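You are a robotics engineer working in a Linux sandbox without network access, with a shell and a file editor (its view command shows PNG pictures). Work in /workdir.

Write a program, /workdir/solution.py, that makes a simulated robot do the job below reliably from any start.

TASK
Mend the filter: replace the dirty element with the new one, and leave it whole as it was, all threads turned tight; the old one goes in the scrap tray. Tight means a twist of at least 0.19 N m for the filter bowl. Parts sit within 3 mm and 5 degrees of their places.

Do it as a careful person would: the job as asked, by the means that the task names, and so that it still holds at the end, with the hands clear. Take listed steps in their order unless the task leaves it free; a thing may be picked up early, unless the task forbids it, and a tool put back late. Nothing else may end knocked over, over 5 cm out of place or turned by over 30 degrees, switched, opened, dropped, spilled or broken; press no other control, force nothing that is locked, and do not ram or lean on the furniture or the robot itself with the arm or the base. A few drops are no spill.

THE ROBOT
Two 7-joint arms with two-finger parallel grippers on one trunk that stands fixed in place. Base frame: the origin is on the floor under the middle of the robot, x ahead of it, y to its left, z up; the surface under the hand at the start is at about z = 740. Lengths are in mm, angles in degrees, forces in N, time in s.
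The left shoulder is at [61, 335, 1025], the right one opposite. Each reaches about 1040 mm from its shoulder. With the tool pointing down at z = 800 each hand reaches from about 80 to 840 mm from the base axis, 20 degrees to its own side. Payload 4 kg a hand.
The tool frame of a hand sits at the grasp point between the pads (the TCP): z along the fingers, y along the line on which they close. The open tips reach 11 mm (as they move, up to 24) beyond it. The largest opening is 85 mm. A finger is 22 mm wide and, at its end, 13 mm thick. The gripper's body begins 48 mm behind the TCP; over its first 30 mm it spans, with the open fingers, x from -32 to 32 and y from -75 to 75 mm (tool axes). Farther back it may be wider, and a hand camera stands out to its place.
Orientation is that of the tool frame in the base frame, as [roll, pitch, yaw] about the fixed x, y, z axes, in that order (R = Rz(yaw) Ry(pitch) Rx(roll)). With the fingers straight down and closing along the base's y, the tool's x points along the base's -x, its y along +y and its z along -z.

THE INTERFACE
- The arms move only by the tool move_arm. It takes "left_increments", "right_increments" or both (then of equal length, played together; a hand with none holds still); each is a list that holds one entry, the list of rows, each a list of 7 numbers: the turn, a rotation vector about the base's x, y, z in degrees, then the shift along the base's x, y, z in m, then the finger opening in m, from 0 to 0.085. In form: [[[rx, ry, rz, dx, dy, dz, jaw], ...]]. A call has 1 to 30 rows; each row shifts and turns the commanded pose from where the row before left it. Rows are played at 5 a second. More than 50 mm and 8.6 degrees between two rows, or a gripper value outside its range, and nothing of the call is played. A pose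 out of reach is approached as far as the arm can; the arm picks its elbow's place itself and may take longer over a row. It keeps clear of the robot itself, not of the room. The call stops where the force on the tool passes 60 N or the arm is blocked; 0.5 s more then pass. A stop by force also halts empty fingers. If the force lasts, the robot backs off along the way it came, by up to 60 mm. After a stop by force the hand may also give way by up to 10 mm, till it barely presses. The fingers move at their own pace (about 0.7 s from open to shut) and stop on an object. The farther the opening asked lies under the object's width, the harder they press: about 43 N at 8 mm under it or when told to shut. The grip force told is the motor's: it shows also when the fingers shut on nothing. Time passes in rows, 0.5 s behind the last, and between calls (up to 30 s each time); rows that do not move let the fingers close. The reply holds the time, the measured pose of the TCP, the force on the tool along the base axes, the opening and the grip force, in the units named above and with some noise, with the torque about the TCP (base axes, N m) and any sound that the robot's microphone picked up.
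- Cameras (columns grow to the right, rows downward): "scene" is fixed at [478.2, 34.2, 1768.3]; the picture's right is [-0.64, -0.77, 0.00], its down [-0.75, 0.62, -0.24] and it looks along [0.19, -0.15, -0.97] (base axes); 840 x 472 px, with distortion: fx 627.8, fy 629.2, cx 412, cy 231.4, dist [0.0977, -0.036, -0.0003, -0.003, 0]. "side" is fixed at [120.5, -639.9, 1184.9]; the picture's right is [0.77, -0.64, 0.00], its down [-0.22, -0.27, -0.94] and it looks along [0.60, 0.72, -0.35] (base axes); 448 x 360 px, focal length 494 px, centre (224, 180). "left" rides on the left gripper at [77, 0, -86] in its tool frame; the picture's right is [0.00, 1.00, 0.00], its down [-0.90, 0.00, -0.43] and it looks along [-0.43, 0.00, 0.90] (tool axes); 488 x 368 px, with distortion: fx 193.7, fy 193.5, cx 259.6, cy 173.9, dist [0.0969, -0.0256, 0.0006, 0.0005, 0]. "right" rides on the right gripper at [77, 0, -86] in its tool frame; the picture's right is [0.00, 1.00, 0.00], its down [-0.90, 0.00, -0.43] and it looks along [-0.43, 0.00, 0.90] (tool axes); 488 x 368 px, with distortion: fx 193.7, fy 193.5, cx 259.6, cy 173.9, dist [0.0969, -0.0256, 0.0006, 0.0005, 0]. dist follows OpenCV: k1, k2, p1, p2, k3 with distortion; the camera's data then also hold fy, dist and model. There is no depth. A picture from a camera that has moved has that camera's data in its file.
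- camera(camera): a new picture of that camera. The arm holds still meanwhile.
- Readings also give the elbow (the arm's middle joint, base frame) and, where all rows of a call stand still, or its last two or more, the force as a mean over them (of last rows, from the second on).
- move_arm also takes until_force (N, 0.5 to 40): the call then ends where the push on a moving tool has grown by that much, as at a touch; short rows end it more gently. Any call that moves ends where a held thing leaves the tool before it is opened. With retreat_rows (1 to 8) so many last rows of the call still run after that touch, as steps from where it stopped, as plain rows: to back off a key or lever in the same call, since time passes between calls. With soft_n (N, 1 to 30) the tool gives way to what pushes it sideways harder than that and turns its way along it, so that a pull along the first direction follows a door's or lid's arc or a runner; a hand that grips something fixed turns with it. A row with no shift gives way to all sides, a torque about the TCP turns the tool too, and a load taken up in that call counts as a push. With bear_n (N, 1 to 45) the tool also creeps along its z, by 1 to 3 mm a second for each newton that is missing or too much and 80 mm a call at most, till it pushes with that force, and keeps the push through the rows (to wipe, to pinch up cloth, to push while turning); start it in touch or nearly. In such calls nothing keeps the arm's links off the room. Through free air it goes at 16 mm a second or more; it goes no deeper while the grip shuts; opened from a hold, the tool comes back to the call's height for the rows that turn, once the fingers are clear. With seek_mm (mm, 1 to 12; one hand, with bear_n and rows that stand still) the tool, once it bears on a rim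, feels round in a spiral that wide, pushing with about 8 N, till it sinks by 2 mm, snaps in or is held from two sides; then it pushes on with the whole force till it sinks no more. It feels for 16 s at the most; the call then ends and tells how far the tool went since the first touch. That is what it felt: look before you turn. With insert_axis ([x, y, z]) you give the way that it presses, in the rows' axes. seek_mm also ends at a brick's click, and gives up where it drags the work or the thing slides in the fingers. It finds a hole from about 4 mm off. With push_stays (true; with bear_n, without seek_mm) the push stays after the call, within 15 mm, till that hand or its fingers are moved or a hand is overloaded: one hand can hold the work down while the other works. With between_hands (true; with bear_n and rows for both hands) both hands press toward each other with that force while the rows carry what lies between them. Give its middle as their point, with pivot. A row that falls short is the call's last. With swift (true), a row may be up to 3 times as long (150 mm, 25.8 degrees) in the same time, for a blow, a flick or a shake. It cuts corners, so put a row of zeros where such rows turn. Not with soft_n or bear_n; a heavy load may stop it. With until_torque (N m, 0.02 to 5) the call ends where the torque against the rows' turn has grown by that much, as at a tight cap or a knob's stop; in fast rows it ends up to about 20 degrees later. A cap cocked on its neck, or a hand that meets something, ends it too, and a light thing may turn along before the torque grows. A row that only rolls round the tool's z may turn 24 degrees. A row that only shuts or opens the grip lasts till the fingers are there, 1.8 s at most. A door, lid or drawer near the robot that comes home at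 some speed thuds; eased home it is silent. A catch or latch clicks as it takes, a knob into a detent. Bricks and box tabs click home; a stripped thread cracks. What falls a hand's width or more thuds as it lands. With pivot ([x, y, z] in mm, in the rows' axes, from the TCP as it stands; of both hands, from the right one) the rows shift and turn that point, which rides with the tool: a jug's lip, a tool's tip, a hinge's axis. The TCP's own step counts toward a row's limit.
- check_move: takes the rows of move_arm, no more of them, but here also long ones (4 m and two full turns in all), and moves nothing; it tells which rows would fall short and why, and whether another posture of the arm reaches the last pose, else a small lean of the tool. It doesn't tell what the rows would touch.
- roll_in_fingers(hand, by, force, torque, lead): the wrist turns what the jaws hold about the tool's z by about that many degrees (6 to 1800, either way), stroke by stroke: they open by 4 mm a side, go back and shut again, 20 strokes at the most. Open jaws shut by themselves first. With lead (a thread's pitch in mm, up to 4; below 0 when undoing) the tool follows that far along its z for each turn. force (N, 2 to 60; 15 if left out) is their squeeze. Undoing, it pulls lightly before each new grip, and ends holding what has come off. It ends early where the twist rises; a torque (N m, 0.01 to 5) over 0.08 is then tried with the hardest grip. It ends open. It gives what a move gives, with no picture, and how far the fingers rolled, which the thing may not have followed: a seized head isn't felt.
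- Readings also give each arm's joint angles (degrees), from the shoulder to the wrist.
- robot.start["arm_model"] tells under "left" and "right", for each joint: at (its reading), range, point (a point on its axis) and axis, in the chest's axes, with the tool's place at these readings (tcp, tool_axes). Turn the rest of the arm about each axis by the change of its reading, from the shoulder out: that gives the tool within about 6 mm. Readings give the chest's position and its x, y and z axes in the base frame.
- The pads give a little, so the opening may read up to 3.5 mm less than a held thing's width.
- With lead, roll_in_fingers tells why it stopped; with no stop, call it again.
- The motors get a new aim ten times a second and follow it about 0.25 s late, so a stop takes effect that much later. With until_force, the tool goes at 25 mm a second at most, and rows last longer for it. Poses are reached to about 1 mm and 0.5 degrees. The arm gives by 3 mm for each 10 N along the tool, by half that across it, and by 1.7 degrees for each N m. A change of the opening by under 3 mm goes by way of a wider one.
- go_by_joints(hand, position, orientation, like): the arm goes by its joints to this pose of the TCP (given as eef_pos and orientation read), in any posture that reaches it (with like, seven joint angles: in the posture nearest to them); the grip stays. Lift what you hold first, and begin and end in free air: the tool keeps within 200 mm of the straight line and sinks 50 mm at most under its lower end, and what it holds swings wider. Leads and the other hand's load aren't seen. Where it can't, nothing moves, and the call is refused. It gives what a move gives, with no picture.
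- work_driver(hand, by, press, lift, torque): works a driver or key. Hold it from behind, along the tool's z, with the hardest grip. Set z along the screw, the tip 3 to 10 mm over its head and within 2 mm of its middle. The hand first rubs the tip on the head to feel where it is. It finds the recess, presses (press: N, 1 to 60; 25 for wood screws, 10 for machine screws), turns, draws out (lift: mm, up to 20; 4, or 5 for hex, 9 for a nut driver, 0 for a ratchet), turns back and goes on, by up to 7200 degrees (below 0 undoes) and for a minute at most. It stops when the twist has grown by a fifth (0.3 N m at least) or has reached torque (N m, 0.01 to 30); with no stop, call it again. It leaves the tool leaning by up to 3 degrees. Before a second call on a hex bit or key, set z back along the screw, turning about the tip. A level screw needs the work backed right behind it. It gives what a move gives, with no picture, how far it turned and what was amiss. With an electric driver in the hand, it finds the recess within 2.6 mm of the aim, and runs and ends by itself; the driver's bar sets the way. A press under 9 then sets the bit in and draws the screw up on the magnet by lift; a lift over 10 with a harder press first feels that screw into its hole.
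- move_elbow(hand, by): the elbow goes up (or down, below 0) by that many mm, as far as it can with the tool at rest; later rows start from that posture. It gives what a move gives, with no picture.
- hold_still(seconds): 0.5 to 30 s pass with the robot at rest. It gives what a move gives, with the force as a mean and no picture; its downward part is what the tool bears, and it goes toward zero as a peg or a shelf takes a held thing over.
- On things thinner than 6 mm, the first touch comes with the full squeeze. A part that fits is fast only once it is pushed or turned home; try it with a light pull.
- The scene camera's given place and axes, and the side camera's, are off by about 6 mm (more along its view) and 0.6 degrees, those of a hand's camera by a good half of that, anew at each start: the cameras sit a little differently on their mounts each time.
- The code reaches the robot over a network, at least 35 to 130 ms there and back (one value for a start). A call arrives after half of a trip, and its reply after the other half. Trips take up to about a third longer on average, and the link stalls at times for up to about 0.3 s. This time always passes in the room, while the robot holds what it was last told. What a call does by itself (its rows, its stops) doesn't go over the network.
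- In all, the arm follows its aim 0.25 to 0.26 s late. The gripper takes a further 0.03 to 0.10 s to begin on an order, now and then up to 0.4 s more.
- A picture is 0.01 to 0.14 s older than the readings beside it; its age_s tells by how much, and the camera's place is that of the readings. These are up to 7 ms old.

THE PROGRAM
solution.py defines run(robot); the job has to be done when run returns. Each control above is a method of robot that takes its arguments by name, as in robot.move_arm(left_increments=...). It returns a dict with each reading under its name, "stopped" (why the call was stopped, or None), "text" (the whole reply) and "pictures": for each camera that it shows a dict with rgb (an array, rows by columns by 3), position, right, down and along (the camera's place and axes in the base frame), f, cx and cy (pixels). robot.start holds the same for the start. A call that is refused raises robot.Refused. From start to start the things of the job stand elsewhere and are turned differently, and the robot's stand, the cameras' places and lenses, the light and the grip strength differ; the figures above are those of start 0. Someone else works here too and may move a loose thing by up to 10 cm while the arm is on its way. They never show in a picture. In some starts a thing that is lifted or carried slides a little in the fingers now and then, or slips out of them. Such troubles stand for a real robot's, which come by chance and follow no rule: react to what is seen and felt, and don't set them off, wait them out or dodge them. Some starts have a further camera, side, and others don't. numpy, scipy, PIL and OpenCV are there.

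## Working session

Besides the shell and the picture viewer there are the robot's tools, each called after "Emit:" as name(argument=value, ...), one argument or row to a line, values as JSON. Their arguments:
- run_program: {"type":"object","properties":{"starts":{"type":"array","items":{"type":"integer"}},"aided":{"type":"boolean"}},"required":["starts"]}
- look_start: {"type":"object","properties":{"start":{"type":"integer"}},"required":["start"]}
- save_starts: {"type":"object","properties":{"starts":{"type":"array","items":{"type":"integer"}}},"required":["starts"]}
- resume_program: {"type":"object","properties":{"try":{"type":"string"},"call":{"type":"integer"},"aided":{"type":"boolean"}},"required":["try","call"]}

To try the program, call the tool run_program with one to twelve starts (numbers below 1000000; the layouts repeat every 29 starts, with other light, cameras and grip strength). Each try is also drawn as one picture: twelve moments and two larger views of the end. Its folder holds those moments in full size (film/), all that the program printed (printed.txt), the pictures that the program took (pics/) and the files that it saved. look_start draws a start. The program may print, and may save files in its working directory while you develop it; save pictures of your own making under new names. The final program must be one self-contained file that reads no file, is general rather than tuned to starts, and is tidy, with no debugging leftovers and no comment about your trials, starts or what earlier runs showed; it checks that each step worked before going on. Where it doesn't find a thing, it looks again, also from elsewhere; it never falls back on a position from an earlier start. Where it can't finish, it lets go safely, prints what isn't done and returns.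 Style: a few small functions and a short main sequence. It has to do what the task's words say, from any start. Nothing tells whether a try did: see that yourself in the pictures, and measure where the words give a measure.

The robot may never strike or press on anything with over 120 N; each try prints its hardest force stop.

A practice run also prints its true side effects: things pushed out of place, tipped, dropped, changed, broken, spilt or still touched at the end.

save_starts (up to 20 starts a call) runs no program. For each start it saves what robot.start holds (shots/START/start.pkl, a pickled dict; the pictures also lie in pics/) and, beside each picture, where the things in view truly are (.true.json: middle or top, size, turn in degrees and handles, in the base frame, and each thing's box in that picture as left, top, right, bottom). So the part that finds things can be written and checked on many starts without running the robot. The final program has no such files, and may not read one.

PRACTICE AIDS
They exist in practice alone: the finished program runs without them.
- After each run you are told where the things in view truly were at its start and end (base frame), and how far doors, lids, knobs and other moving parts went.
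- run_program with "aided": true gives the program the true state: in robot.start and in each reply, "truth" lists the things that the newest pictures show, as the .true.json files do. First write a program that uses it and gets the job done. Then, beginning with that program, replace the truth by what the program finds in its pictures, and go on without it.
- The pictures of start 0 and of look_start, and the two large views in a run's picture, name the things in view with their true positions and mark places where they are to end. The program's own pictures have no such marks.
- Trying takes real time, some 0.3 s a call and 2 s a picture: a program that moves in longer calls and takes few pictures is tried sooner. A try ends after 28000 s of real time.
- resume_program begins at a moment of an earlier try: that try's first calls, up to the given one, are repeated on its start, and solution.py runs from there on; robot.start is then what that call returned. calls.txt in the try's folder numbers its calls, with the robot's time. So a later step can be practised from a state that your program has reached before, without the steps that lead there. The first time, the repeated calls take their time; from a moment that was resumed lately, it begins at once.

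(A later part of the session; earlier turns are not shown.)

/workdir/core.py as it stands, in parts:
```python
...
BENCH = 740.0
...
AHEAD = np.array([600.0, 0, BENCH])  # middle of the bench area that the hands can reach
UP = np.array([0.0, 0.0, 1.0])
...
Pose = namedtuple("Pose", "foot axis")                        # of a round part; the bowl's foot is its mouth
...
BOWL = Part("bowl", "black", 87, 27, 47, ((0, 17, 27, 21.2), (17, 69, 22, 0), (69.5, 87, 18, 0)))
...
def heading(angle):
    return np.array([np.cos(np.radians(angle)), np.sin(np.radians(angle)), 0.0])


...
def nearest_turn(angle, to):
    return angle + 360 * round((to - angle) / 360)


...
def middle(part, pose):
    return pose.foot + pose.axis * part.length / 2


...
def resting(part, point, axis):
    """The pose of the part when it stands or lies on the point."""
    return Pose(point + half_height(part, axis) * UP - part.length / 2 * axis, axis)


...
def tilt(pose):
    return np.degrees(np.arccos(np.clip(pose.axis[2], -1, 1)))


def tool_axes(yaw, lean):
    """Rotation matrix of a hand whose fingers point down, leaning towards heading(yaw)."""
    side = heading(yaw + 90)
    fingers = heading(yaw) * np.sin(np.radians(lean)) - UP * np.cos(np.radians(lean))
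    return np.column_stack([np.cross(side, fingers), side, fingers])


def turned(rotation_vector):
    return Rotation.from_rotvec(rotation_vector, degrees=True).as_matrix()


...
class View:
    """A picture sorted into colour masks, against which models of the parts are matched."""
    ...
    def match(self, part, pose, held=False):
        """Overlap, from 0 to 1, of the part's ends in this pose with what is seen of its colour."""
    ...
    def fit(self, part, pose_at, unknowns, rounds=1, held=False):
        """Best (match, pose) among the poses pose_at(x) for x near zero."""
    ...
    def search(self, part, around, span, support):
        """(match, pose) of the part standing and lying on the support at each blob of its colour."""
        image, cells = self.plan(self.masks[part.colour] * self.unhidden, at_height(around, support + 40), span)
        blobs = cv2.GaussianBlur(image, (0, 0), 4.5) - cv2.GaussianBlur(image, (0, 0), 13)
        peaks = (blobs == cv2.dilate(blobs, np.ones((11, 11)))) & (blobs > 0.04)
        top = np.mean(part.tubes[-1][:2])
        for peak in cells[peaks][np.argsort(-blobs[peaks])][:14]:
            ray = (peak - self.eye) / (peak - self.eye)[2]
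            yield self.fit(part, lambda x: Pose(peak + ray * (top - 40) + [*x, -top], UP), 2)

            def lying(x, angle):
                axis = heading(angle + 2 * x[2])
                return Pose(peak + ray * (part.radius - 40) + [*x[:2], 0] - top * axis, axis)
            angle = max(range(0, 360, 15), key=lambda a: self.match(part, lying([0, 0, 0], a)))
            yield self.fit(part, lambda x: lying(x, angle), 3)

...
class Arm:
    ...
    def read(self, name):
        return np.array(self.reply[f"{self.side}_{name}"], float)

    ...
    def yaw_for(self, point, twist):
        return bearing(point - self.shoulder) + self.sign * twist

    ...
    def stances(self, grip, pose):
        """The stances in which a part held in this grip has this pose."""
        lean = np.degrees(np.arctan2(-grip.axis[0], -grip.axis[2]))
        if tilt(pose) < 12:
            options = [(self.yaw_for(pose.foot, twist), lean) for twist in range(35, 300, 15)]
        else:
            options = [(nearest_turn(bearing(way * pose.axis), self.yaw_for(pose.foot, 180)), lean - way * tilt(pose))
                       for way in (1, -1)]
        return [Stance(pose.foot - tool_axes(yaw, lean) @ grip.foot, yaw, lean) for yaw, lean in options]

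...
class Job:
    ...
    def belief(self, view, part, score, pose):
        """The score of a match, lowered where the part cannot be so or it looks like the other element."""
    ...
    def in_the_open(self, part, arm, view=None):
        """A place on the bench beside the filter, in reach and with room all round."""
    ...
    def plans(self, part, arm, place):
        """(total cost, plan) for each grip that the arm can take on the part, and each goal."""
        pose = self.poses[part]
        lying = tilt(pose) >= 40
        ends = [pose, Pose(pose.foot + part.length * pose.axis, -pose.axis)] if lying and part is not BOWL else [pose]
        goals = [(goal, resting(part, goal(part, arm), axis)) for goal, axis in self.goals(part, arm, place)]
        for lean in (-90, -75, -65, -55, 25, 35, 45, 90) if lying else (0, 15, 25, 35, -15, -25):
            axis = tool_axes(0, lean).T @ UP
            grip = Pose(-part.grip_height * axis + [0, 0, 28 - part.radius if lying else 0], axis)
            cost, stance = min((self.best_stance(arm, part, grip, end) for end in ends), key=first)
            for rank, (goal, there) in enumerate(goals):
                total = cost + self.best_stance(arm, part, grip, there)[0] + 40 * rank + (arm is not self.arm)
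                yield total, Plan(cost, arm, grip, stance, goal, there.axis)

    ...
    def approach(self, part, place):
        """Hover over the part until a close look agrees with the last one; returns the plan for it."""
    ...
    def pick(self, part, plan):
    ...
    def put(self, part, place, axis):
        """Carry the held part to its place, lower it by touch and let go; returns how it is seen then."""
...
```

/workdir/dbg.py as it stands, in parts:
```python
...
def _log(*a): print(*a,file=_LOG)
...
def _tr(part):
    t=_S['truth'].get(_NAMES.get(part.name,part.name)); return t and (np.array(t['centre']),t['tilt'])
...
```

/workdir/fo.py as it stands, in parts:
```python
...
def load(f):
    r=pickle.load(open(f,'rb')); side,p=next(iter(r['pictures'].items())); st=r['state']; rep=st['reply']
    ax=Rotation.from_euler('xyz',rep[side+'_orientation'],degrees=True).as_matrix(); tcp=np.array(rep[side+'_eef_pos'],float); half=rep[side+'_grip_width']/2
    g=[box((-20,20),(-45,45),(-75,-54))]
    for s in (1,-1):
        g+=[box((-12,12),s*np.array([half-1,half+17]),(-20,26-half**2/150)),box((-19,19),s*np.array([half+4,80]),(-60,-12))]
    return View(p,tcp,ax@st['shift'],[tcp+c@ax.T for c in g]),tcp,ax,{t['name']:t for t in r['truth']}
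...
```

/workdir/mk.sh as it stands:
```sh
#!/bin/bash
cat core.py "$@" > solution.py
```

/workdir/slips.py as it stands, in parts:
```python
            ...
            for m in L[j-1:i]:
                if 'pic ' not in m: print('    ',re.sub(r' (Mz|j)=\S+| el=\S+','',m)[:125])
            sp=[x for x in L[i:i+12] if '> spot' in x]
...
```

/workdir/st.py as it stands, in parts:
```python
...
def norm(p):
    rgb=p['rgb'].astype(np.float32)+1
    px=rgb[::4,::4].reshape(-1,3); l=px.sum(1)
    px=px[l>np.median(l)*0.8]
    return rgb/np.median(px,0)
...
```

View /workdir/v/a.png

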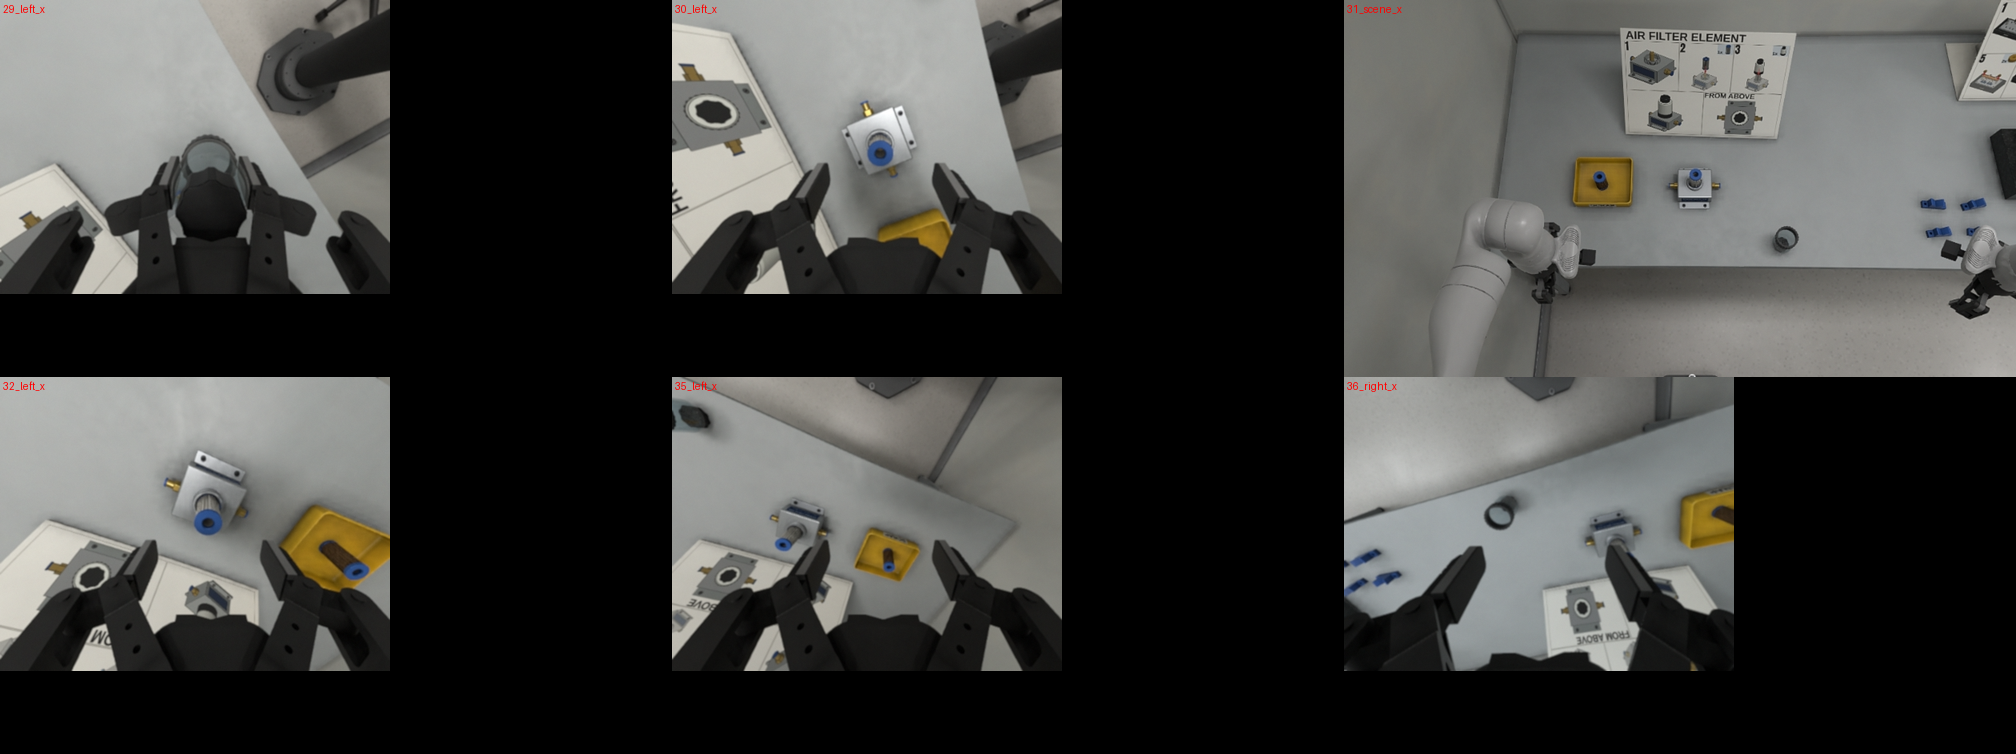

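```bash
cd /workdir && cp core.py core_v8.py && python3 - <<'E'
s=open('core.py').read()
def rep(x,y):
    global s
    assert s.count(x)==1,x
    s=s.replace(x,y)
rep('''        """(match, pose) of the part standing and lying on the support at each blob of its colour."""''',
    '''        """(match, pose) of each way that the part can rest on the support, at each blob of its colour."""''')
rep('''            yield self.fit(part, lambda x: Pose(peak + ray * (top - 40) + [*x, -top], UP), 2)
''','''            yield self.fit(part, lambda x: Pose(peak + ray * (top - 40) + [*x, -top], UP), 2)
            if part is BOWL:
                yield self.fit(part, lambda x: Pose(peak + ray * (part.length - top - 40) + [*x, top], -UP), 2)
''')
rep('''        if tilt(pose) < 12:
            options = [(self.yaw_for(pose.foot, twist), lean) for twist in range(35, 300, 15)]
''','''        if abs(pose.axis[2]) > 0.98:
            lean = nearest_turn(lean + 180 * (pose.axis[2] < 0), 0)
            options = [(self.yaw_for(pose.foot, twist), lean) for twist in range(35, 300, 15)]
''')
rep('''        pose = self.poses[part]
        lying = tilt(pose) >= 40
        ends = [pose, Pose(pose.foot + part.length * pose.axis, -pose.axis)] if lying and part is not BOWL else [pose]
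        goals = [(goal, resting(part, goal(part, arm), axis)) for goal, axis in self.goals(part, arm, place)]
        for lean in (-90, -75, -65, -55, 25, 35, 45, 90) if lying else (0, 15, 25, 35, -15, -25):
            axis = tool_axes(0, lean).T @ UP
            grip = Pose(-part.grip_height * axis + [0, 0, 28 - part.radius if lying else 0], axis)
''','''        pose = self.poses[part]
        either_end = tilt(pose) >= 40 and part is not BOWL
        ends = [pose, Pose(pose.foot + part.length * pose.axis, -pose.axis)] if either_end else [pose]
        goals = [(goal, resting(part, goal(part, arm), axis)) for goal, axis in self.goals(part, arm, place)]
        for grip in grips(part, pose):
''')
rep('''def turned(rotation_vector):
''','''def grips(part, pose):
    """Ways to hold a part that stands, lies or is upside down, as its poses in tool axes."""
    if tilt(pose) < 40:
        leans, beyond = (0, 15, 25, 35, -15, -25), 0
    elif tilt(pose) < 140:
        leans, beyond = (-90, -75, -65, -55, 25, 35, 45, 90), 28 - part.radius
    else:
        leans, beyond = (-155, -145, -135, 125), 13
    axes = [tool_axes(0, lean).T @ UP for lean in leans]
    return [Pose([0, 0, beyond] - part.grip_height * axis, axis) for axis in axes]


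def turned(rotation_vector):
''')
open('core.py','w').write(s)
E
awk 'length>120' core.py
cat > inv.py <<'E'
import glob,re,pickle,os,sys
import numpy as np
from multiprocessing import Pool
from core import *
from fo import load
def items():
    out=[]
    for f in sorted(glob.glob('runs/02*/log.txt')):
        d=os.path.dirname(f); pic=None
        for l in open(f):
            m=re.match(r'#\d+ pic (\d+) (\w+)',l)
            if m: pic=f'{d}/snap_{int(m.group(1)):02d}_{m.group(2)}_x.pkl'
            m=re.search(r'> spot  bowl  (\d+) -> .* s=(\S+) TRUE \[(.*?)\] t(\d+)',l)
            if m and os.path.exists(pic): out.append((pic,int(m.group(1)),float(m.group(2)),np.array(m.group(3).split(),float),int(m.group(4))))
    return out
def work(it):
    f,span,s,c,t=it
    r=pickle.load(open(f,'rb')); seat=r['state']['seat']
    if 'scene' in f: v=View(r['pictures']['scene'],AHEAD)
    else: v=load(f)[0]
    job=Job.__new__(Job); job.seat=seat; job.poses={}; job.mirages=[]
    fits=[job.belief(v,BOWL,*x) for x in v.search(BOWL,seat if span>200 else c,span,BENCH) if tilt(x[1])>170]
    if not fits: return f,s,t,0,0
    sc,p=max(fits,key=first)
    return f,s,t,sc,np.linalg.norm(middle(BOWL,p)-c)
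if __name__=='__main__':
    I=items(); print(len(I))
    with Pool(2) as pool: R=pool.map(work,I,chunksize=4)
    print('other poses: inverted score p50/p95/max',np.percentile([r[3] for r in R if r[2]<170],[50,95,100]).round(2))
    for r in R:
        if r[2]>170 or r[3]>min(0.55,max(r[1]-0.05,0.55)): print(r[0][5:-6],'was',r[1],'t',r[2],'inv %.2f off %.0f'%r[3:])
E
export OMP_NUM_THREADS=1; time python3 inv.py
```

```text
198
other poses: inverted score p50/p95/max [0.4  0.57 0.64]
020_start17/snap_05_right was 0.84 t 0 inv 0.56 off 11
020_start21/snap_09_left was 0.87 t 0 inv 0.55 off 11
020_start22/snap_07_right was 0.83 t 0 inv 0.56 off 11
020_start22/snap_22_right was 0.73 t 0 inv 0.58 off 23
020_start27/snap_18_scene was 0.85 t 0 inv 0.64 off 25
021_start87/snap_06_right was 0.81 t 0 inv 0.56 off 11
021_start90/snap_16_left was 0.86 t 0 inv 0.55 off 10
021_start91/snap_06_right was 0.83 t 0 inv 0.57 off 11
021_start92/snap_06_right was 0.81 t 0 inv 0.56 off 11
021_start94/snap_06_right was 0.82 t 0 inv 0.56 off 10
021_start98/snap_06_right was 0.84 t 0 inv 0.57 off 11
021_start98/snap_15_right was 0.82 t 0 inv 0.56 off 14
022_start12/snap_07_right was 0.82 t 0 inv 0.57 off 11
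022_start3/snap_27_left was 0.86 t 0 inv 0.56 off 11
022_start9/snap_06_right was 0.83 t 0 inv 0.57 off 11
023_start14/snap_01_scene was 0.84 t 0 inv 0.63 off 14
024_start14/snap_31_scene was 0.85 t 0 inv 0.64 off 13
024_start9/snap_06_right was 0.83 t 0 inv 0.57 off 11
028_start208/snap_08_right was 0.84 t 0 inv 0.57 off 10
029_start200/snap_27_scene was 0.69 t 91 inv 0.61 off 647
029_start203/snap_06_right was 0.79 t 0 inv 0.55 off 11
029_start217/snap_30_left was 0.2 t 180 inv 0.00 off 215
029_start217/snap_31_scene was 0.34 t 180 inv 0.80 off 5
029_start217/snap_32_left was 0.09 t 180 inv 0.08 off 318
029_start217/snap_33_left was 0.19 t 180 inv 0.07 off 456
029_start217/snap_34_left was 0.23 t 180 inv 0.23 off 320
029_start217/snap_35_left was 0.18 t 180 inv 0.14 off 9
029_start217/snap_36_right was 0.41 t 180 inv 0.74 off 4
029_start217/snap_37_right was 0.35 t 180 inv 0.75 off 3
029_start217/snap_38_scene was 0.34 t 180 inv 0.80 off 5
029_start217/snap_39_left was 0.2 t 180 inv 0.09 off 343
029_start217/snap_40_left was 0.29 t 180 inv 0.14 off 3
029_start217/snap_41_left was 0.27 t 180 inv 0.29 off 313
029_start217/snap_42_left was 0.19 t 180 inv 0.10 off 514
029_start217/snap_43_right was 0.4 t 180 inv 0.74 off 3
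029_start217/snap_44_right was 0.51 t 180 inv 0.65 off 4
real	3m50.655s
user	7m18.228s
sys	0m2.955s
```

```bash
cd /workdir && cat > h3.py <<'E'
_seat=Job.seat_new_element; _grips=grips; _goals=Job.goals; _flipped=[]
def _sn(self):
    _seat(self)
    if _flipped: return
    _flipped.append(1)
    for leans,beyond,down in (((35,),0,False),((-145,-135,125),13,True)):
        self.approach(BOWL,self.on_filter)
        globals()['grips']=lambda part,pose:[Pose([0,0,beyond]-47*a,a) for a in (tool_axes(0,l).T@UP for l in leans)]
        Job.goals=lambda s,part,arm,place:[(s.in_the_open,-UP if down else heading(arm.yaw_for(s.in_the_open(part,arm),0 if 0 else 170)))]
        plan=self.approach(BOWL,self.in_the_open); self.pick(BOWL,plan); self.put(BOWL,plan.place,plan.axis)
        globals()['grips']=_grips; Job.goals=_goals
    self.poses[BOWL]=None; _log('!! NASTY flipped'); print('flipped',_tr(BOWL),end='; ')
_sn.__name__='seat_new_element'; Job.seat_new_element=_sn
E
./mk.sh dbg.py h3.py && python3 -c "import solution"
```

```text
(no output)
```

Emit:
run_program(
  starts=[217,200,206,216],
  aided=true,
)

```text
start 217: the program ran to its end; ended at 692 s after 339 calls; force stops 0; side effects: none; picture: runs/030_start217/film.png
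truly, at the start (base frame, mm): new element middle [654.0, 87.0, 771.0], turned -14.0 degrees; filter bowl middle [685.0, 10.0, 824.0], turned -90.0 degrees; dirty element middle [685.0, 10.0, 811.0], turned -90.0 degrees; scrap tray top [695.0, 250.0, 744.0], turned -90.0 degrees; scrap tray middle [695.0, 250.0, 757.0], turned -90.0 degrees
truly, at the end (base frame, mm): new element middle [685.0, 10.0, 811.0], turned -18.0 degrees; filter bowl middle [685.0, 10.0, 824.0], turned -97.0 degrees; dirty element middle [693.0, 256.0, 775.0], turned -85.0 degrees; scrap tray top [695.0, 250.0, 744.0], turned -90.0 degrees; blue vee block middle [565.0, -610.0, 755.0], turned -84.0 degrees; blue vee block middle [640.0, -610.0, 755.0], turned -94.0 degrees; blue vee block middle [565.0, -710.0, 755.0], turned -99.0 degrees; scrap tray middle [695.0, 250.0, 757.0], turned -90.0 degrees; blue vee block middle [640.0, -710.0, 755.0], turned -78.0 degrees
flipped (array([ 612., -160.,  783.]), 180); calls 339 pics 44 t 692.0 el 380 j2 10 cpu 90

start 200: the program ran to its end; ended at 595 s after 315 calls; force stops 0; side effects: none; picture: runs/030_start200/film.png
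truly, at the start (base frame, mm): new element middle [478.0, -99.0, 771.0], turned -110.0 degrees; filter bowl middle [585.0, -40.0, 824.0], turned -90.0 degrees; dirty element middle [585.0, -40.0, 811.0], turned -90.0 degrees; scrap tray top [595.0, 200.0, 744.0], turned -90.0 degrees; scrap tray middle [595.0, 200.0, 757.0], turned -90.0 degrees
truly, at the end (base frame, mm): new element middle [585.0, -40.0, 811.0], turned -115.0 degrees; filter bowl middle [585.0, -40.0, 824.0], turned 54.0 degrees; dirty element middle [588.0, 200.0, 775.0], turned -83.0 degrees; scrap tray top [595.0, 200.0, 744.0], turned -90.0 degrees; blue vee block middle [465.0, -660.0, 755.0], turned -84.0 degrees; scrap tray middle [595.0, 200.0, 757.0], turned -90.0 degrees; blue vee block middle [540.0, -660.0, 755.0], turned -94.0 degrees; blue vee block middle [465.0, -760.0, 755.0], turned -99.0 degrees; blue vee block middle [540.0, -760.0, 755.0], turned -78.0 degrees
flipped (array([ 583., -243.,  783.]), 180); calls 315 pics 39 t 594.6 el 380 j2 8 cpu 77

start 206: the program ran to its end; ended at 330 s after 175 calls; force stops 0; side effects: none; picture: runs/030_start206/film.png
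truly, at the start (base frame, mm): new element middle [537.0, 145.0, 771.0], turned -43.0 degrees; filter bowl middle [535.0, 60.0, 824.0], turned -90.0 degrees; dirty element middle [535.0, 60.0, 811.0], turned -90.0 degrees; scrap tray top [545.0, 300.0, 744.0], turned -90.0 degrees; scrap tray middle [545.0, 300.0, 757.0], turned -90.0 degrees
truly, at the end (base frame, mm): new element middle [535.0, 60.0, 811.0], turned -36.0 degrees; filter bowl middle [559.0, -170.0, 767.0], turned 37.0 degrees; dirty element middle [536.0, 286.0, 775.0], turned -96.0 degrees; scrap tray top [545.0, 300.0, 744.0], turned -90.0 degrees; blue vee block middle [415.0, -560.0, 755.0], turned -84.0 degrees; blue vee block middle [490.0, -560.0, 755.0], turned -94.0 degrees; scrap tray middle [545.0, 300.0, 757.0], turned -90.0 degrees; blue vee block middle [415.0, -660.0, 755.0], turned -99.0 degrees; blue vee block middle [490.0, -660.0, 755.0], turned -78.0 degrees; red-tipped spool middle [410.0, -855.0, 803.0], turned -90.0 degrees
#172 part slipped out of fing; Not done: seat new element, put bowl on (the part slipped out of the fingers)
calls 175 pics 23 t 329.8 el 363 j2 8 cpu 51

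start 216: the program ran to its end; ended at 556 s after 267 calls; force stops 0; side effects: none; picture: runs/030_start216/film.png
truly, at the start (base frame, mm): new element middle [506.0, -200.0, 771.0], turned -137.0 degrees; filter bowl middle [635.0, -40.0, 824.0], turned -90.0 degrees; dirty element middle [635.0, -40.0, 811.0], turned -90.0 degrees; scrap tray top [645.0, 200.0, 744.0], turned -90.0 degrees; scrap tray middle [645.0, 200.0, 757.0], turned -90.0 degrees
truly, at the end (base frame, mm): new element middle [635.0, -40.0, 811.0], turned -135.0 degrees; filter bowl middle [668.0, -226.0, 767.0], turned 105.0 degrees; dirty element middle [646.0, 201.0, 775.0], turned -85.0 degrees; scrap tray top [645.0, 200.0, 744.0], turned -90.0 degrees; blue vee block middle [515.0, -660.0, 755.0], turned -84.0 degrees; scrap tray middle [645.0, 200.0, 757.0], turned -90.0 degrees; blue vee block middle [590.0, -660.0, 755.0], turned -94.0 degrees; blue vee block middle [515.0, -760.0, 755.0], turned -99.0 degrees; blue vee block middle [590.0, -760.0, 755.0], turned -78.0 degrees
#259 hand cannot get there; Not done: seat new element, put bowl on (the hand cannot get there)
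calls 267 pics 39 t 555.8 el 350 j2 9 cpu 96
```

```bash
cd /workdir && awk '/put new element/{p=1} p' runs/030_start206/log.txt | sed -E 's/ (Mz|j)=\S+| el=\S+//g' | grep -v "pic \|> plan" | cut -c1-150 | tail -19; echo; awk '/put new element/{p=1} p' runs/030_start216/log.txt | grep "spot\|approach\|pick\|put\|!!" | cut -c1-150 | tail -22; echo; awk '/NASTY/{p=1} p' runs/030_start217/log.txt | grep "spot  bowl\|pick\|put\|!!\|watch" | cut -c1-150 | head -30
```

```text
#161 r t=301.9 n=13 p=[539.2,-140.1,900.7] F=[0.4,-0.6,-0.8] w=85.2 
#162 r t=303.2 n=4 p=[541.2,-140.5,861.3] F=[-0.3,-0.8,-0.5] w=85.2 
  > spot  bowl  170 -> [567.4 -179.7 767.0 t90 h125]  s=0.76 TRUE [ 543. -144.  767.] t91 err [-0.5  0.   0. ] cpu 1.5
  > approach bowl on_filter -> (1.61 right [-45.4 0.0 13.2 t105 h0] <540 -141 768 y-55 l15> in_the_open )  cpu 3.1
#164 r t=306.9 n=3 p=[541.9,-140.2,901.5] F=[0.8,0.8,0.3] w=85.2 
#165 r t=309.7 n=11 p=[545.5,-149.4,900.6] F=[0.0,0.4,-0.6] w=85.2 
#166 r t=311.1 n=4 p=[545.6,-148.5,861.6] F=[0.3,0.3,0.0] w=85.2 
  > spot  bowl  170 -> [569.0 -182.5 767.0 t90 h125]  s=0.88 TRUE [ 543. -144.  767.] t91 err [ 1.2 -2.8  0. ] cpu 1.8
  > approach bowl in_the_open -> (4.62 right [-33.2 0.0 -20.2 t45 h0] <547 -151 776 y-55 l-45> in_the_open )  cpu 2.4
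#168 r t=314.4 n=3 p=[547.0,-151.4,861.6] F=[-0.2,0.6,0.4] w=72.3 
#169 r t=319.3 n=22 p=[546.7,-152.3,776.3] F=[1.2,1.0,0.0] w=72.3 
#170 r t=320.7 n=2 p=[546.5,-152.3,776.3] F=[0.8,-0.4,0.3] w=52.2 
#171 r t=321.7 n=2 p=[546.4,-152.5,784.0] F=[0.0,-0.1,-0.5] w=52.2 
  > pick bowl (4.62 right [-33.2 0.0 -20.2 t45 h0] <547 -151 776 y-55 l-45> in_the_open ) -> None  cpu 0.0
#172 r t=323.7 n=11 p=[549.2,-151.1,865.2] F=[0.6,1.2,-0.1] w=0.2 stopped in row 8 (right hand): the held thing left the tool; the commanded 
!! TROUBLE put the part slipped out of the fingers
#173 r t=324.8 n=3 p=[548.7,-151.8,897.9] F=[-0.4,0.6,0.3] w=0.2 
#174 r t=326.6 n=2 p=[548.8,-151.8,897.7] F=[-0.2,-0.1,0.2] w=85.1 
#175 r t=329.8 n=13 p=[389.2,-500.9,1009.5] F=[-0.3,0.2,-0.2] w=85.1 

  > put bowl in_the_open  -> [706.9 -211.7 767.0 t90 h-160]  cpu 4.5
  > spot  bowl  170 -> [706.1 -212.4 767.0 t90 h-161]  s=0.85 TRUE [ 668. -226.  767.] t91 err [-2.9 -0.9  0. ] cpu 2.9
  > approach bowl on_filter -> (27.43 right [-42.6 0.0 20.9 t115 h0] <661 -228 768 y-341 l25> in_the_open )  cpu 4.2
  > spot  bowl  170 -> None  s=0.47 TRUE [ 668. -226.  767.] t91 cpu 2.7
  > spot  bowl  420 -> [709.7 -207.0 767.0 t90 h-161]  s=0.66 TRUE [ 668. -226.  767.] t91 err [0.7 4.7 0. ] cpu 1.8
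  > spot  bowl  170 -> None  s=0.33 TRUE [ 668. -226.  767.] t91 cpu 2.8
  > spot  bowl  420 -> None  s=0.60 TRUE [ 668. -226.  767.] t91 cpu 1.9
  > spot  bowl  420 -> None  s=0.19 TRUE [ 668. -226.  767.] t91 cpu 2.2
  > spot  bowl  420 -> None  s=0.25 TRUE [ 668. -226.  767.] t91 cpu 2.7
  > spot  bowl  420 -> None  s=0.59 TRUE [ 668. -226.  767.] t91 cpu 3.8
  > spot  bowl  420 -> None  s=0.47 TRUE [ 668. -226.  767.] t91 cpu 2.7
  > spot  bowl  420 -> [706.9 -211.2 767.0 t90 h-160]  s=0.71 TRUE [ 668. -226.  767.] t91 err [-2.  -0.2  0. ] cpu 2.5
  > spot  bowl  170 -> None  s=0.18 TRUE [ 668. -226.  767.] t91 cpu 0.9
  > spot  bowl  420 -> None  s=0.54 TRUE [ 668. -226.  767.] t91 cpu 2.2
  > spot  bowl  420 -> None  s=0.18 TRUE [ 668. -226.  767.] t91 cpu 2.5
  > spot  bowl  420 -> None  s=0.25 TRUE [ 668. -226.  767.] t91 cpu 3.1
  > spot  bowl  420 -> None  s=0.52 TRUE [ 668. -226.  767.] t91 cpu 3.6
  > spot  bowl  420 -> None  s=0.42 TRUE [ 668. -226.  767.] t91 cpu 2.7
  > spot  bowl  420 -> [707.7 -211.4 767.0 t90 h-160]  s=0.65 TRUE [ 668. -226.  767.] t91 err [-1.2 -0.2  0. ] cpu 3.7
  > spot  bowl  170 -> [709.4 -212.5 767.0 t90 h-160]  s=0.67 TRUE [ 668. -226.  767.] t91 err [ 0.5 -1.3  0. ] cpu 2.1
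  > approach bowl in_the_open -> (420.89 right [-33.2 0.0 -20.2 t45 h0] <674 -225 776 y-340 l-45> in_the_open )  cpu 46.9
!! TROUBLE pick the hand cannot get there

!! NASTY flipped
  > spot  bowl  420 -> [614.0 -154.7 827.0 t180 h-180]  s=0.81 TRUE [ 612. -160.  783.] t180 err [2.  5.3 0.5] cpu 2.1
  > spot  bowl  170 -> None  s=0.25 TRUE [ 612. -160.  783.] t180 cpu 1.7
  > spot  bowl  420 -> [614.1 -154.7 827.0 t180 h-180]  s=0.74 TRUE [ 612. -160.  783.] t180 err [2.1 5.3 0.5] cpu 3.2
  > spot  bowl  170 -> [611.0 -158.9 827.0 t180 h-180]  s=0.66 TRUE [ 612. -160.  783.] t180 err [-1.   1.1  0.5] cpu 1.9
  > pick bowl (6.25 right [38.5 0.0 -14.0 t55 h180] <604 -151 787 y-227 l-55> in_the_open ) -> None  cpu 0.0
  > watch bowl ->  [611.5 -158.1 959.0 t180 h42] depth 46.3 TRUE t180 err [-0.5  1.   5.5] cpu 0.7
  > watch bowl ->  [593.6 -114.6 903.9 t90 h-72] depth 46.0 TRUE t90 err [-1.8  5.   1.8] cpu 0.5
  > spot  bowl  170 -> [592.3 -116.2 767.0 t90 h-72]  s=0.77 TRUE [ 608. -160.  767.] t91 err [-2.2  2.5  0. ] cpu 1.3
  > put bowl in_the_open  -> [592.3 -116.2 767.0 t90 h-72]  cpu 2.7
  > spot  bowl  170 -> [595.4 -121.6 767.0 t90 h-71]  s=0.86 TRUE [ 608. -160.  767.] t91 err [ 1.3 -2.9  0. ] cpu 3.3
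  > pick bowl (2.39 right [-45.4 0.0 13.2 t105 h0] <610 -166 768 y-251 l15> in_the_open ) -> None  cpu 0.0
  > watch bowl ->  [595.9 -123.6 915.9 t90 h-71] depth 46.2 TRUE t91 err [ 1.8 -3.9  4.9] cpu 0.5
  > watch bowl ->  [606.3 -157.4 863.8 t0 h-46] depth 46.8 TRUE t1 err [-3.5  1.4  3.3] cpu 1.0
  > spot  bowl  170 -> [610.3 -158.5 740.0 t0 h0]  s=0.85 TRUE [ 609. -158.  783.] t0 err [ 1.3 -0.5  0.5] cpu 2.4
  > put bowl in_the_open  -> [610.3 -158.5 740.0 t0 h0]  cpu 4.9
  > spot  bowl  170 -> [609.3 -157.1 740.0 t0 h0]  s=0.81 TRUE [ 609. -158.  783.] t0 err [0.3 0.9 0.5] cpu 3.6
  > pick bowl (1.50 right [-12.2 0.0 45.4 t165 h0] <609 -157 787 y-77 l-15> on_filter ) -> None  cpu 0.0
  > watch bowl ->  [610.4 -157.9 868.3 t0 h-63] depth 42.3 TRUE t0 err [0.5 0.8 4.8] cpu 0.6
  > watch bowl ->  [685.6 9.6 863.7 t0 h-81] depth 43.3 TRUE t0 err [-0.3  0.4  3.2] cpu 0.6
  > spot  bowl  170 -> [685.2 10.0 786.7 t0 h0]  s=0.80 TRUE [685.  10. 830.] t0 err [0.2 0.  0.2] cpu 1.7
  > put bowl on_filter  -> [685.2 10.0 786.7 t0 h0]  cpu 3.0
```

```bash
cd /workdir && cp core.py core_v9.py && ./mk.sh && cmp core.py solution.py && python3 -c "import solution; print('ok')" && (python3 -m pyflakes solution.py 2>/dev/null || true) && wc -l solution.py && grep -c "truth\|_log\|pickle" solution.py
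```

```text
ok
1043 solution.py
0
```

Emit:
run_program(
  starts=[224,225,226,227,228,229,230,231,232,233,234,235],
  aided=false,
)

```text
start 224: the program ran to its end; ended at 376 s after 199 calls; force stops 0; side effects: none; picture: runs/031_start224/film.png
truly, at the start (base frame, mm): new element middle [532.0, -238.0, 771.0], turned -124.0 degrees; filter bowl middle [535.0, -40.0, 824.0], turned -90.0 degrees; dirty element middle [535.0, -40.0, 811.0], turned -90.0 degrees; scrap tray top [545.0, 200.0, 744.0], turned -90.0 degrees; scrap tray middle [545.0, 200.0, 757.0], turned -90.0 degrees; leaflet middle [758.0, -175.0, 873.0], turned -80.0 degrees
truly, at the end (base frame, mm): new element middle [535.0, -40.0, 811.0], turned -119.0 degrees; filter bowl middle [535.0, -40.0, 824.0], turned -60.0 degrees; dirty element middle [548.0, 207.0, 775.0], turned -95.0 degrees; scrap tray top [545.0, 200.0, 744.0], turned -90.0 degrees; blue vee block middle [415.0, -660.0, 755.0], turned -84.0 degrees; scrap tray middle [545.0, 200.0, 757.0], turned -90.0 degrees; blue vee block middle [490.0, -660.0, 755.0], turned -94.0 degrees; blue vee block middle [415.0, -760.0, 755.0], turned -99.0 degrees; blue vee block middle [490.0, -760.0, 755.0], turned -78.0 degrees

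start 225: the program ran to its end; ended at 366 s after 187 calls; force stops 0; side effects: none; picture: runs/031_start225/film.png
truly, at the start (base frame, mm): new element middle [671.0, -226.0, 771.0], turned -121.0 degrees; filter bowl middle [685.0, -40.0, 824.0], turned -90.0 degrees; dirty element middle [685.0, -40.0, 811.0], turned -90.0 degrees; scrap tray top [695.0, 200.0, 744.0], turned -90.0 degrees; scrap tray middle [695.0, 200.0, 757.0], turned -90.0 degrees
truly, at the end (base frame, mm): new element middle [685.0, -41.0, 811.0], turned -121.0 degrees; filter bowl middle [685.0, -40.0, 824.0], turned -59.0 degrees; dirty element middle [697.0, 200.0, 775.0], turned -86.0 degrees; scrap tray top [695.0, 200.0, 744.0], turned -90.0 degrees; blue vee block middle [565.0, -660.0, 755.0], turned -84.0 degrees; blue vee block middle [640.0, -660.0, 755.0], turned -94.0 degrees; scrap tray middle [695.0, 200.0, 757.0], turned -90.0 degrees; blue vee block middle [565.0, -760.0, 755.0], turned -99.0 degrees; blue vee block middle [640.0, -760.0, 755.0], turned -78.0 degrees

start 226: the program ran to its end; ended at 376 s after 203 calls; force stops 0; side effects: none; picture: runs/031_start226/film.png
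truly, at the start (base frame, mm): new element middle [613.0, -170.0, 771.0], turned 51.0 degrees; filter bowl middle [585.0, -40.0, 824.0], turned -90.0 degrees; dirty element middle [585.0, -40.0, 811.0], turned -90.0 degrees; scrap tray top [595.0, 200.0, 744.0], turned -90.0 degrees; scrap tray middle [595.0, 200.0, 757.0], turned -90.0 degrees
truly, at the end (base frame, mm): new element middle [585.0, -40.0, 811.0], turned 46.0 degrees; filter bowl middle [585.0, -40.0, 824.0], turned -45.0 degrees; dirty element middle [588.0, 196.0, 775.0], turned -84.0 degrees; blue vee block middle [465.0, -660.0, 755.0], turned -84.0 degrees; scrap tray middle [595.0, 200.0, 757.0], turned -90.0 degrees; blue vee block middle [540.0, -660.0, 755.0], turned -94.0 degrees; blue vee block middle [465.0, -760.0, 755.0], turned -99.0 degrees; blue vee block middle [540.0, -760.0, 755.0], turned -78.0 degrees

start 227: the program ran to its end; ended at 353 s after 191 calls; force stops 0; side effects: none; picture: runs/031_start227/film.png
truly, at the start (base frame, mm): new element middle [525.0, -100.0, 771.0], turned -85.0 degrees; filter bowl middle [485.0, 10.0, 824.0], turned -90.0 degrees; dirty element middle [485.0, 10.0, 811.0], turned -90.0 degrees; scrap tray top [495.0, 250.0, 744.0], turned -90.0 degrees; leaflet middle [797.0, -17.0, 873.0], turned -76.0 degrees; scrap tray middle [495.0, 250.0, 757.0], turned -90.0 degrees
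truly, at the end (base frame, mm): new element middle [485.0, 10.0, 811.0], turned -79.0 degrees; filter bowl middle [485.0, 10.0, 824.0], turned -60.0 degrees; dirty element middle [492.0, 250.0, 775.0], turned -83.0 degrees; scrap tray top [495.0, 250.0, 744.0], turned -90.0 degrees; blue vee block middle [365.0, -610.0, 755.0], turned -84.0 degrees; scrap tray middle [495.0, 250.0, 757.0], turned -90.0 degrees; blue vee block middle [440.0, -610.0, 755.0], turned -94.0 degrees; blue vee block middle [365.0, -710.0, 755.0], turned -99.0 degrees; blue vee block middle [440.0, -710.0, 755.0], turned -78.0 degrees

start 228: the program ran to its end; ended at 371 s after 195 calls; force stops 0; side effects: none; picture: runs/031_start228/film.png
truly, at the start (base frame, mm): new element middle [482.0, 127.0, 771.0], turned 12.0 degrees; filter bowl middle [585.0, 60.0, 824.0], turned -90.0 degrees; dirty element middle [585.0, 60.0, 811.0], turned -90.0 degrees; scrap tray top [595.0, 300.0, 744.0], turned -90.0 degrees; scrap tray middle [595.0, 300.0, 757.0], turned -90.0 degrees; leaflet middle [808.0, 127.0, 873.0], turned -89.0 degrees
truly, at the end (base frame, mm): new element middle [585.0, 60.0, 811.0], turned 11.0 degrees; filter bowl middle [585.0, 60.0, 824.0], turned -46.0 degrees; dirty element middle [574.0, 291.0, 775.0], turned -98.0 degrees; scrap tray top [595.0, 300.0, 744.0], turned -90.0 degrees; blue vee block middle [465.0, -560.0, 755.0], turned -84.0 degrees; blue vee block middle [540.0, -560.0, 755.0], turned -94.0 degrees; blue vee block middle [465.0, -660.0, 755.0], turned -99.0 degrees; scrap tray middle [595.0, 300.0, 757.0], turned -90.0 degrees; blue vee block middle [540.0, -660.0, 755.0], turned -78.0 degrees

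start 229: the program ran to its end; ended at 397 s after 202 calls; force stops 0; side effects: none; picture: runs/031_start229/film.png
truly, at the start (base frame, mm): new element middle [478.0, -99.0, 771.0], turned -110.0 degrees; filter bowl middle [585.0, -40.0, 824.0], turned -90.0 degrees; dirty element middle [585.0, -40.0, 811.0], turned -90.0 degrees; scrap tray top [595.0, 200.0, 744.0], turned -90.0 degrees; scrap tray middle [595.0, 200.0, 757.0], turned -90.0 degrees
truly, at the end (base frame, mm): new element middle [585.0, -40.0, 811.0], turned -114.0 degrees; filter bowl middle [585.0, -40.0, 824.0], turned -54.0 degrees; dirty element middle [594.0, 208.0, 775.0], turned -77.0 degrees; scrap tray top [595.0, 200.0, 744.0], turned -90.0 degrees; blue vee block middle [465.0, -660.0, 755.0], turned -84.0 degrees; scrap tray middle [595.0, 200.0, 757.0], turned -90.0 degrees; blue vee block middle [540.0, -660.0, 755.0], turned -94.0 degrees; blue vee block middle [465.0, -760.0, 755.0], turned -99.0 degrees; blue vee block middle [540.0, -760.0, 755.0], turned -78.0 degrees

start 230: the program ran to its end; ended at 350 s after 187 calls; force stops 0; side effects: none; picture: runs/031_start230/film.png
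truly, at the start (base frame, mm): new element middle [526.0, -219.0, 771.0], turned 29.0 degrees; filter bowl middle [585.0, -40.0, 824.0], turned -90.0 degrees; dirty element middle [585.0, -40.0, 811.0], turned -90.0 degrees; scrap tray top [595.0, 200.0, 744.0], turned -90.0 degrees; scrap tray middle [595.0, 200.0, 757.0], turned -90.0 degrees
truly, at the end (base frame, mm): new element middle [585.0, -40.0, 811.0], turned 28.0 degrees; filter bowl middle [585.0, -40.0, 824.0], turned -60.0 degrees; dirty element middle [610.0, 194.0, 775.0], turned -84.0 degrees; scrap tray top [595.0, 200.0, 744.0], turned -90.0 degrees; blue vee block middle [465.0, -660.0, 755.0], turned -84.0 degrees; scrap tray middle [595.0, 200.0, 757.0], turned -90.0 degrees; blue vee block middle [540.0, -660.0, 755.0], turned -94.0 degrees; blue vee block middle [465.0, -760.0, 755.0], turned -99.0 degrees; blue vee block middle [540.0, -760.0, 755.0], turned -78.0 degrees

start 231: the program ran to its end; ended at 364 s after 189 calls; force stops 0; side effects: none; picture: runs/031_start231/film.png
truly, at the start (base frame, mm): new element middle [570.0, -235.0, 771.0], turned 80.0 degrees; filter bowl middle [585.0, -40.0, 824.0], turned -90.0 degrees; dirty element middle [585.0, -40.0, 811.0], turned -90.0 degrees; scrap tray top [595.0, 200.0, 744.0], turned -90.0 degrees; scrap tray middle [595.0, 200.0, 757.0], turned -90.0 degrees
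truly, at the end (base frame, mm): new element middle [585.0, -40.0, 811.0], turned 84.0 degrees; filter bowl middle [585.0, -40.0, 824.0], turned -59.0 degrees; dirty element middle [589.0, 203.0, 775.0], turned -83.0 degrees; scrap tray top [595.0, 200.0, 744.0], turned -90.0 degrees; blue vee block middle [465.0, -660.0, 755.0], turned -84.0 degrees; scrap tray middle [595.0, 200.0, 757.0], turned -90.0 degrees; blue vee block middle [540.0, -660.0, 755.0], turned -94.0 degrees; blue vee block middle [465.0, -760.0, 755.0], turned -99.0 degrees; blue vee block middle [540.0, -760.0, 755.0], turned -78.0 degrees

start 232: the program ran to its end; ended at 375 s after 192 calls; force stops 0; side effects: none; picture: runs/031_start232/film.png
truly, at the start (base frame, mm): new element middle [577.0, -261.0, 771.0], turned -91.0 degrees; filter bowl middle [685.0, -40.0, 824.0], turned -90.0 degrees; dirty element middle [685.0, -40.0, 811.0], turned -90.0 degrees; scrap tray top [695.0, 200.0, 744.0], turned -90.0 degrees; scrap tray middle [695.0, 200.0, 757.0], turned -90.0 degrees
truly, at the end (base frame, mm): new element middle [685.0, -40.0, 811.0], turned -89.0 degrees; filter bowl middle [685.0, -40.0, 824.0], turned -44.0 degrees; dirty element middle [691.0, 181.0, 775.0], turned -89.0 degrees; scrap tray top [695.0, 200.0, 744.0], turned -90.0 degrees; blue vee block middle [565.0, -660.0, 755.0], turned -84.0 degrees; blue vee block middle [640.0, -660.0, 755.0], turned -94.0 degrees; scrap tray middle [695.0, 200.0, 757.0], turned -90.0 degrees; blue vee block middle [565.0, -760.0, 755.0], turned -99.0 degrees; blue vee block middle [640.0, -760.0, 755.0], turned -78.0 degrees

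start 233: the program ran to its end; ended at 388 s after 207 calls; force stops 0; side effects: none; picture: runs/031_start233/film.png
truly, at the start (base frame, mm): new element middle [568.0, -145.0, 771.0], turned 159.0 degrees; filter bowl middle [635.0, -40.0, 824.0], turned -90.0 degrees; dirty element middle [635.0, -40.0, 811.0], turned -90.0 degrees; scrap tray top [645.0, 200.0, 744.0], turned -90.0 degrees; scrap tray middle [645.0, 200.0, 757.0], turned -90.0 degrees
truly, at the end (base frame, mm): new element middle [635.0, -40.0, 811.0], turned 166.0 degrees; filter bowl middle [635.0, -40.0, 824.0], turned -73.0 degrees; dirty element middle [656.0, 212.0, 775.0], turned -83.0 degrees; scrap tray top [645.0, 200.0, 744.0], turned -90.0 degrees; blue vee block middle [515.0, -660.0, 755.0], turned -84.0 degrees; scrap tray middle [645.0, 200.0, 757.0], turned -90.0 degrees; blue vee block middle [590.0, -660.0, 755.0], turned -94.0 degrees; blue vee block middle [515.0, -760.0, 755.0], turned -99.0 degrees; blue vee block middle [590.0, -760.0, 755.0], turned -78.0 degrees

start 234: the program ran to its end; ended at 404 s after 214 calls; force stops 0; side effects: none; picture: runs/031_start234/film.png
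truly, at the start (base frame, mm): new element middle [678.0, -101.0, 771.0], turned -71.0 degrees; filter bowl middle [585.0, -40.0, 824.0], turned -90.0 degrees; dirty element middle [585.0, -40.0, 811.0], turned -90.0 degrees; scrap tray top [595.0, 200.0, 744.0], turned -90.0 degrees; scrap tray middle [595.0, 200.0, 757.0], turned -90.0 degrees; leaflet middle [860.0, -35.0, 873.0], turned -84.0 degrees
truly, at the end (base frame, mm): new element middle [585.0, -40.0, 811.0], turned -77.0 degrees; filter bowl middle [585.0, -40.0, 824.0], turned -40.0 degrees; dirty element middle [591.0, 200.0, 775.0], turned -83.0 degrees; scrap tray top [595.0, 200.0, 744.0], turned -90.0 degrees; blue vee block middle [465.0, -660.0, 755.0], turned -84.0 degrees; scrap tray middle [595.0, 200.0, 757.0], turned -90.0 degrees; blue vee block middle [540.0, -660.0, 755.0], turned -94.0 degrees; blue vee block middle [465.0, -760.0, 755.0], turned -99.0 degrees; blue vee block middle [540.0, -760.0, 755.0], turned -78.0 degrees

start 235: the program ran to its end; ended at 392 s after 204 calls; force stops 0; side effects: none; picture: runs/031_start235/film.png
truly, at the start (base frame, mm): new element middle [537.0, 145.0, 771.0], turned -43.0 degrees; filter bowl middle [535.0, 60.0, 824.0], turned -90.0 degrees; dirty element middle [535.0, 60.0, 811.0], turned -90.0 degrees; scrap tray top [545.0, 300.0, 744.0], turned -90.0 degrees; scrap tray middle [545.0, 300.0, 757.0], turned -90.0 degrees; leaflet middle [794.0, 63.0, 873.0], turned -85.0 degrees
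truly, at the end (base frame, mm): new element middle [535.0, 60.0, 811.0], turned -36.0 degrees; filter bowl middle [535.0, 60.0, 824.0], turned -51.0 degrees; dirty element middle [542.0, 298.0, 775.0], turned -94.0 degrees; scrap tray top [545.0, 300.0, 744.0], turned -90.0 degrees; blue vee block middle [415.0, -560.0, 755.0], turned -84.0 degrees; blue vee block middle [490.0, -560.0, 755.0], turned -94.0 degrees; scrap tray middle [545.0, 300.0, 757.0], turned -90.0 degrees; blue vee block middle [415.0, -660.0, 755.0], turned -99.0 degrees; blue vee block middle [490.0, -660.0, 755.0], turned -78.0 degrees
```

```bash
cd /workdir && cmp core.py solution.py && echo same && wc -l solution.py && ls runs | tail -20 && for d in runs/031_*; do echo "$d $(ls $d/pics | grep png | grep -v ^000 | wc -l) printed:$(wc -c < $d/printed.txt)"; done
```

```text
same
1043 solution.py
029_start209
029_start214
029_start217
029_start221
030_start200
030_start206
030_start216
030_start217
031_start224
031_start225
031_start226
031_start227
031_start228
031_start229
031_start230
031_start231
031_start232
031_start233
031_start234
031_start235
runs/031_start224 18 printed:0
runs/031_start225 18 printed:0
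runs/031_start226 18 printed:0
runs/031_start227 18 printed:0
runs/031_start228 19 printed:0
runs/031_start229 18 printed:0
runs/031_start230 18 printed:0
runs/031_start231 19 printed:0
runs/031_start232 19 printed:0
runs/031_start233 20 printed:0
runs/031_start234 20 printed:0
runs/031_start235 20 printed:0
```

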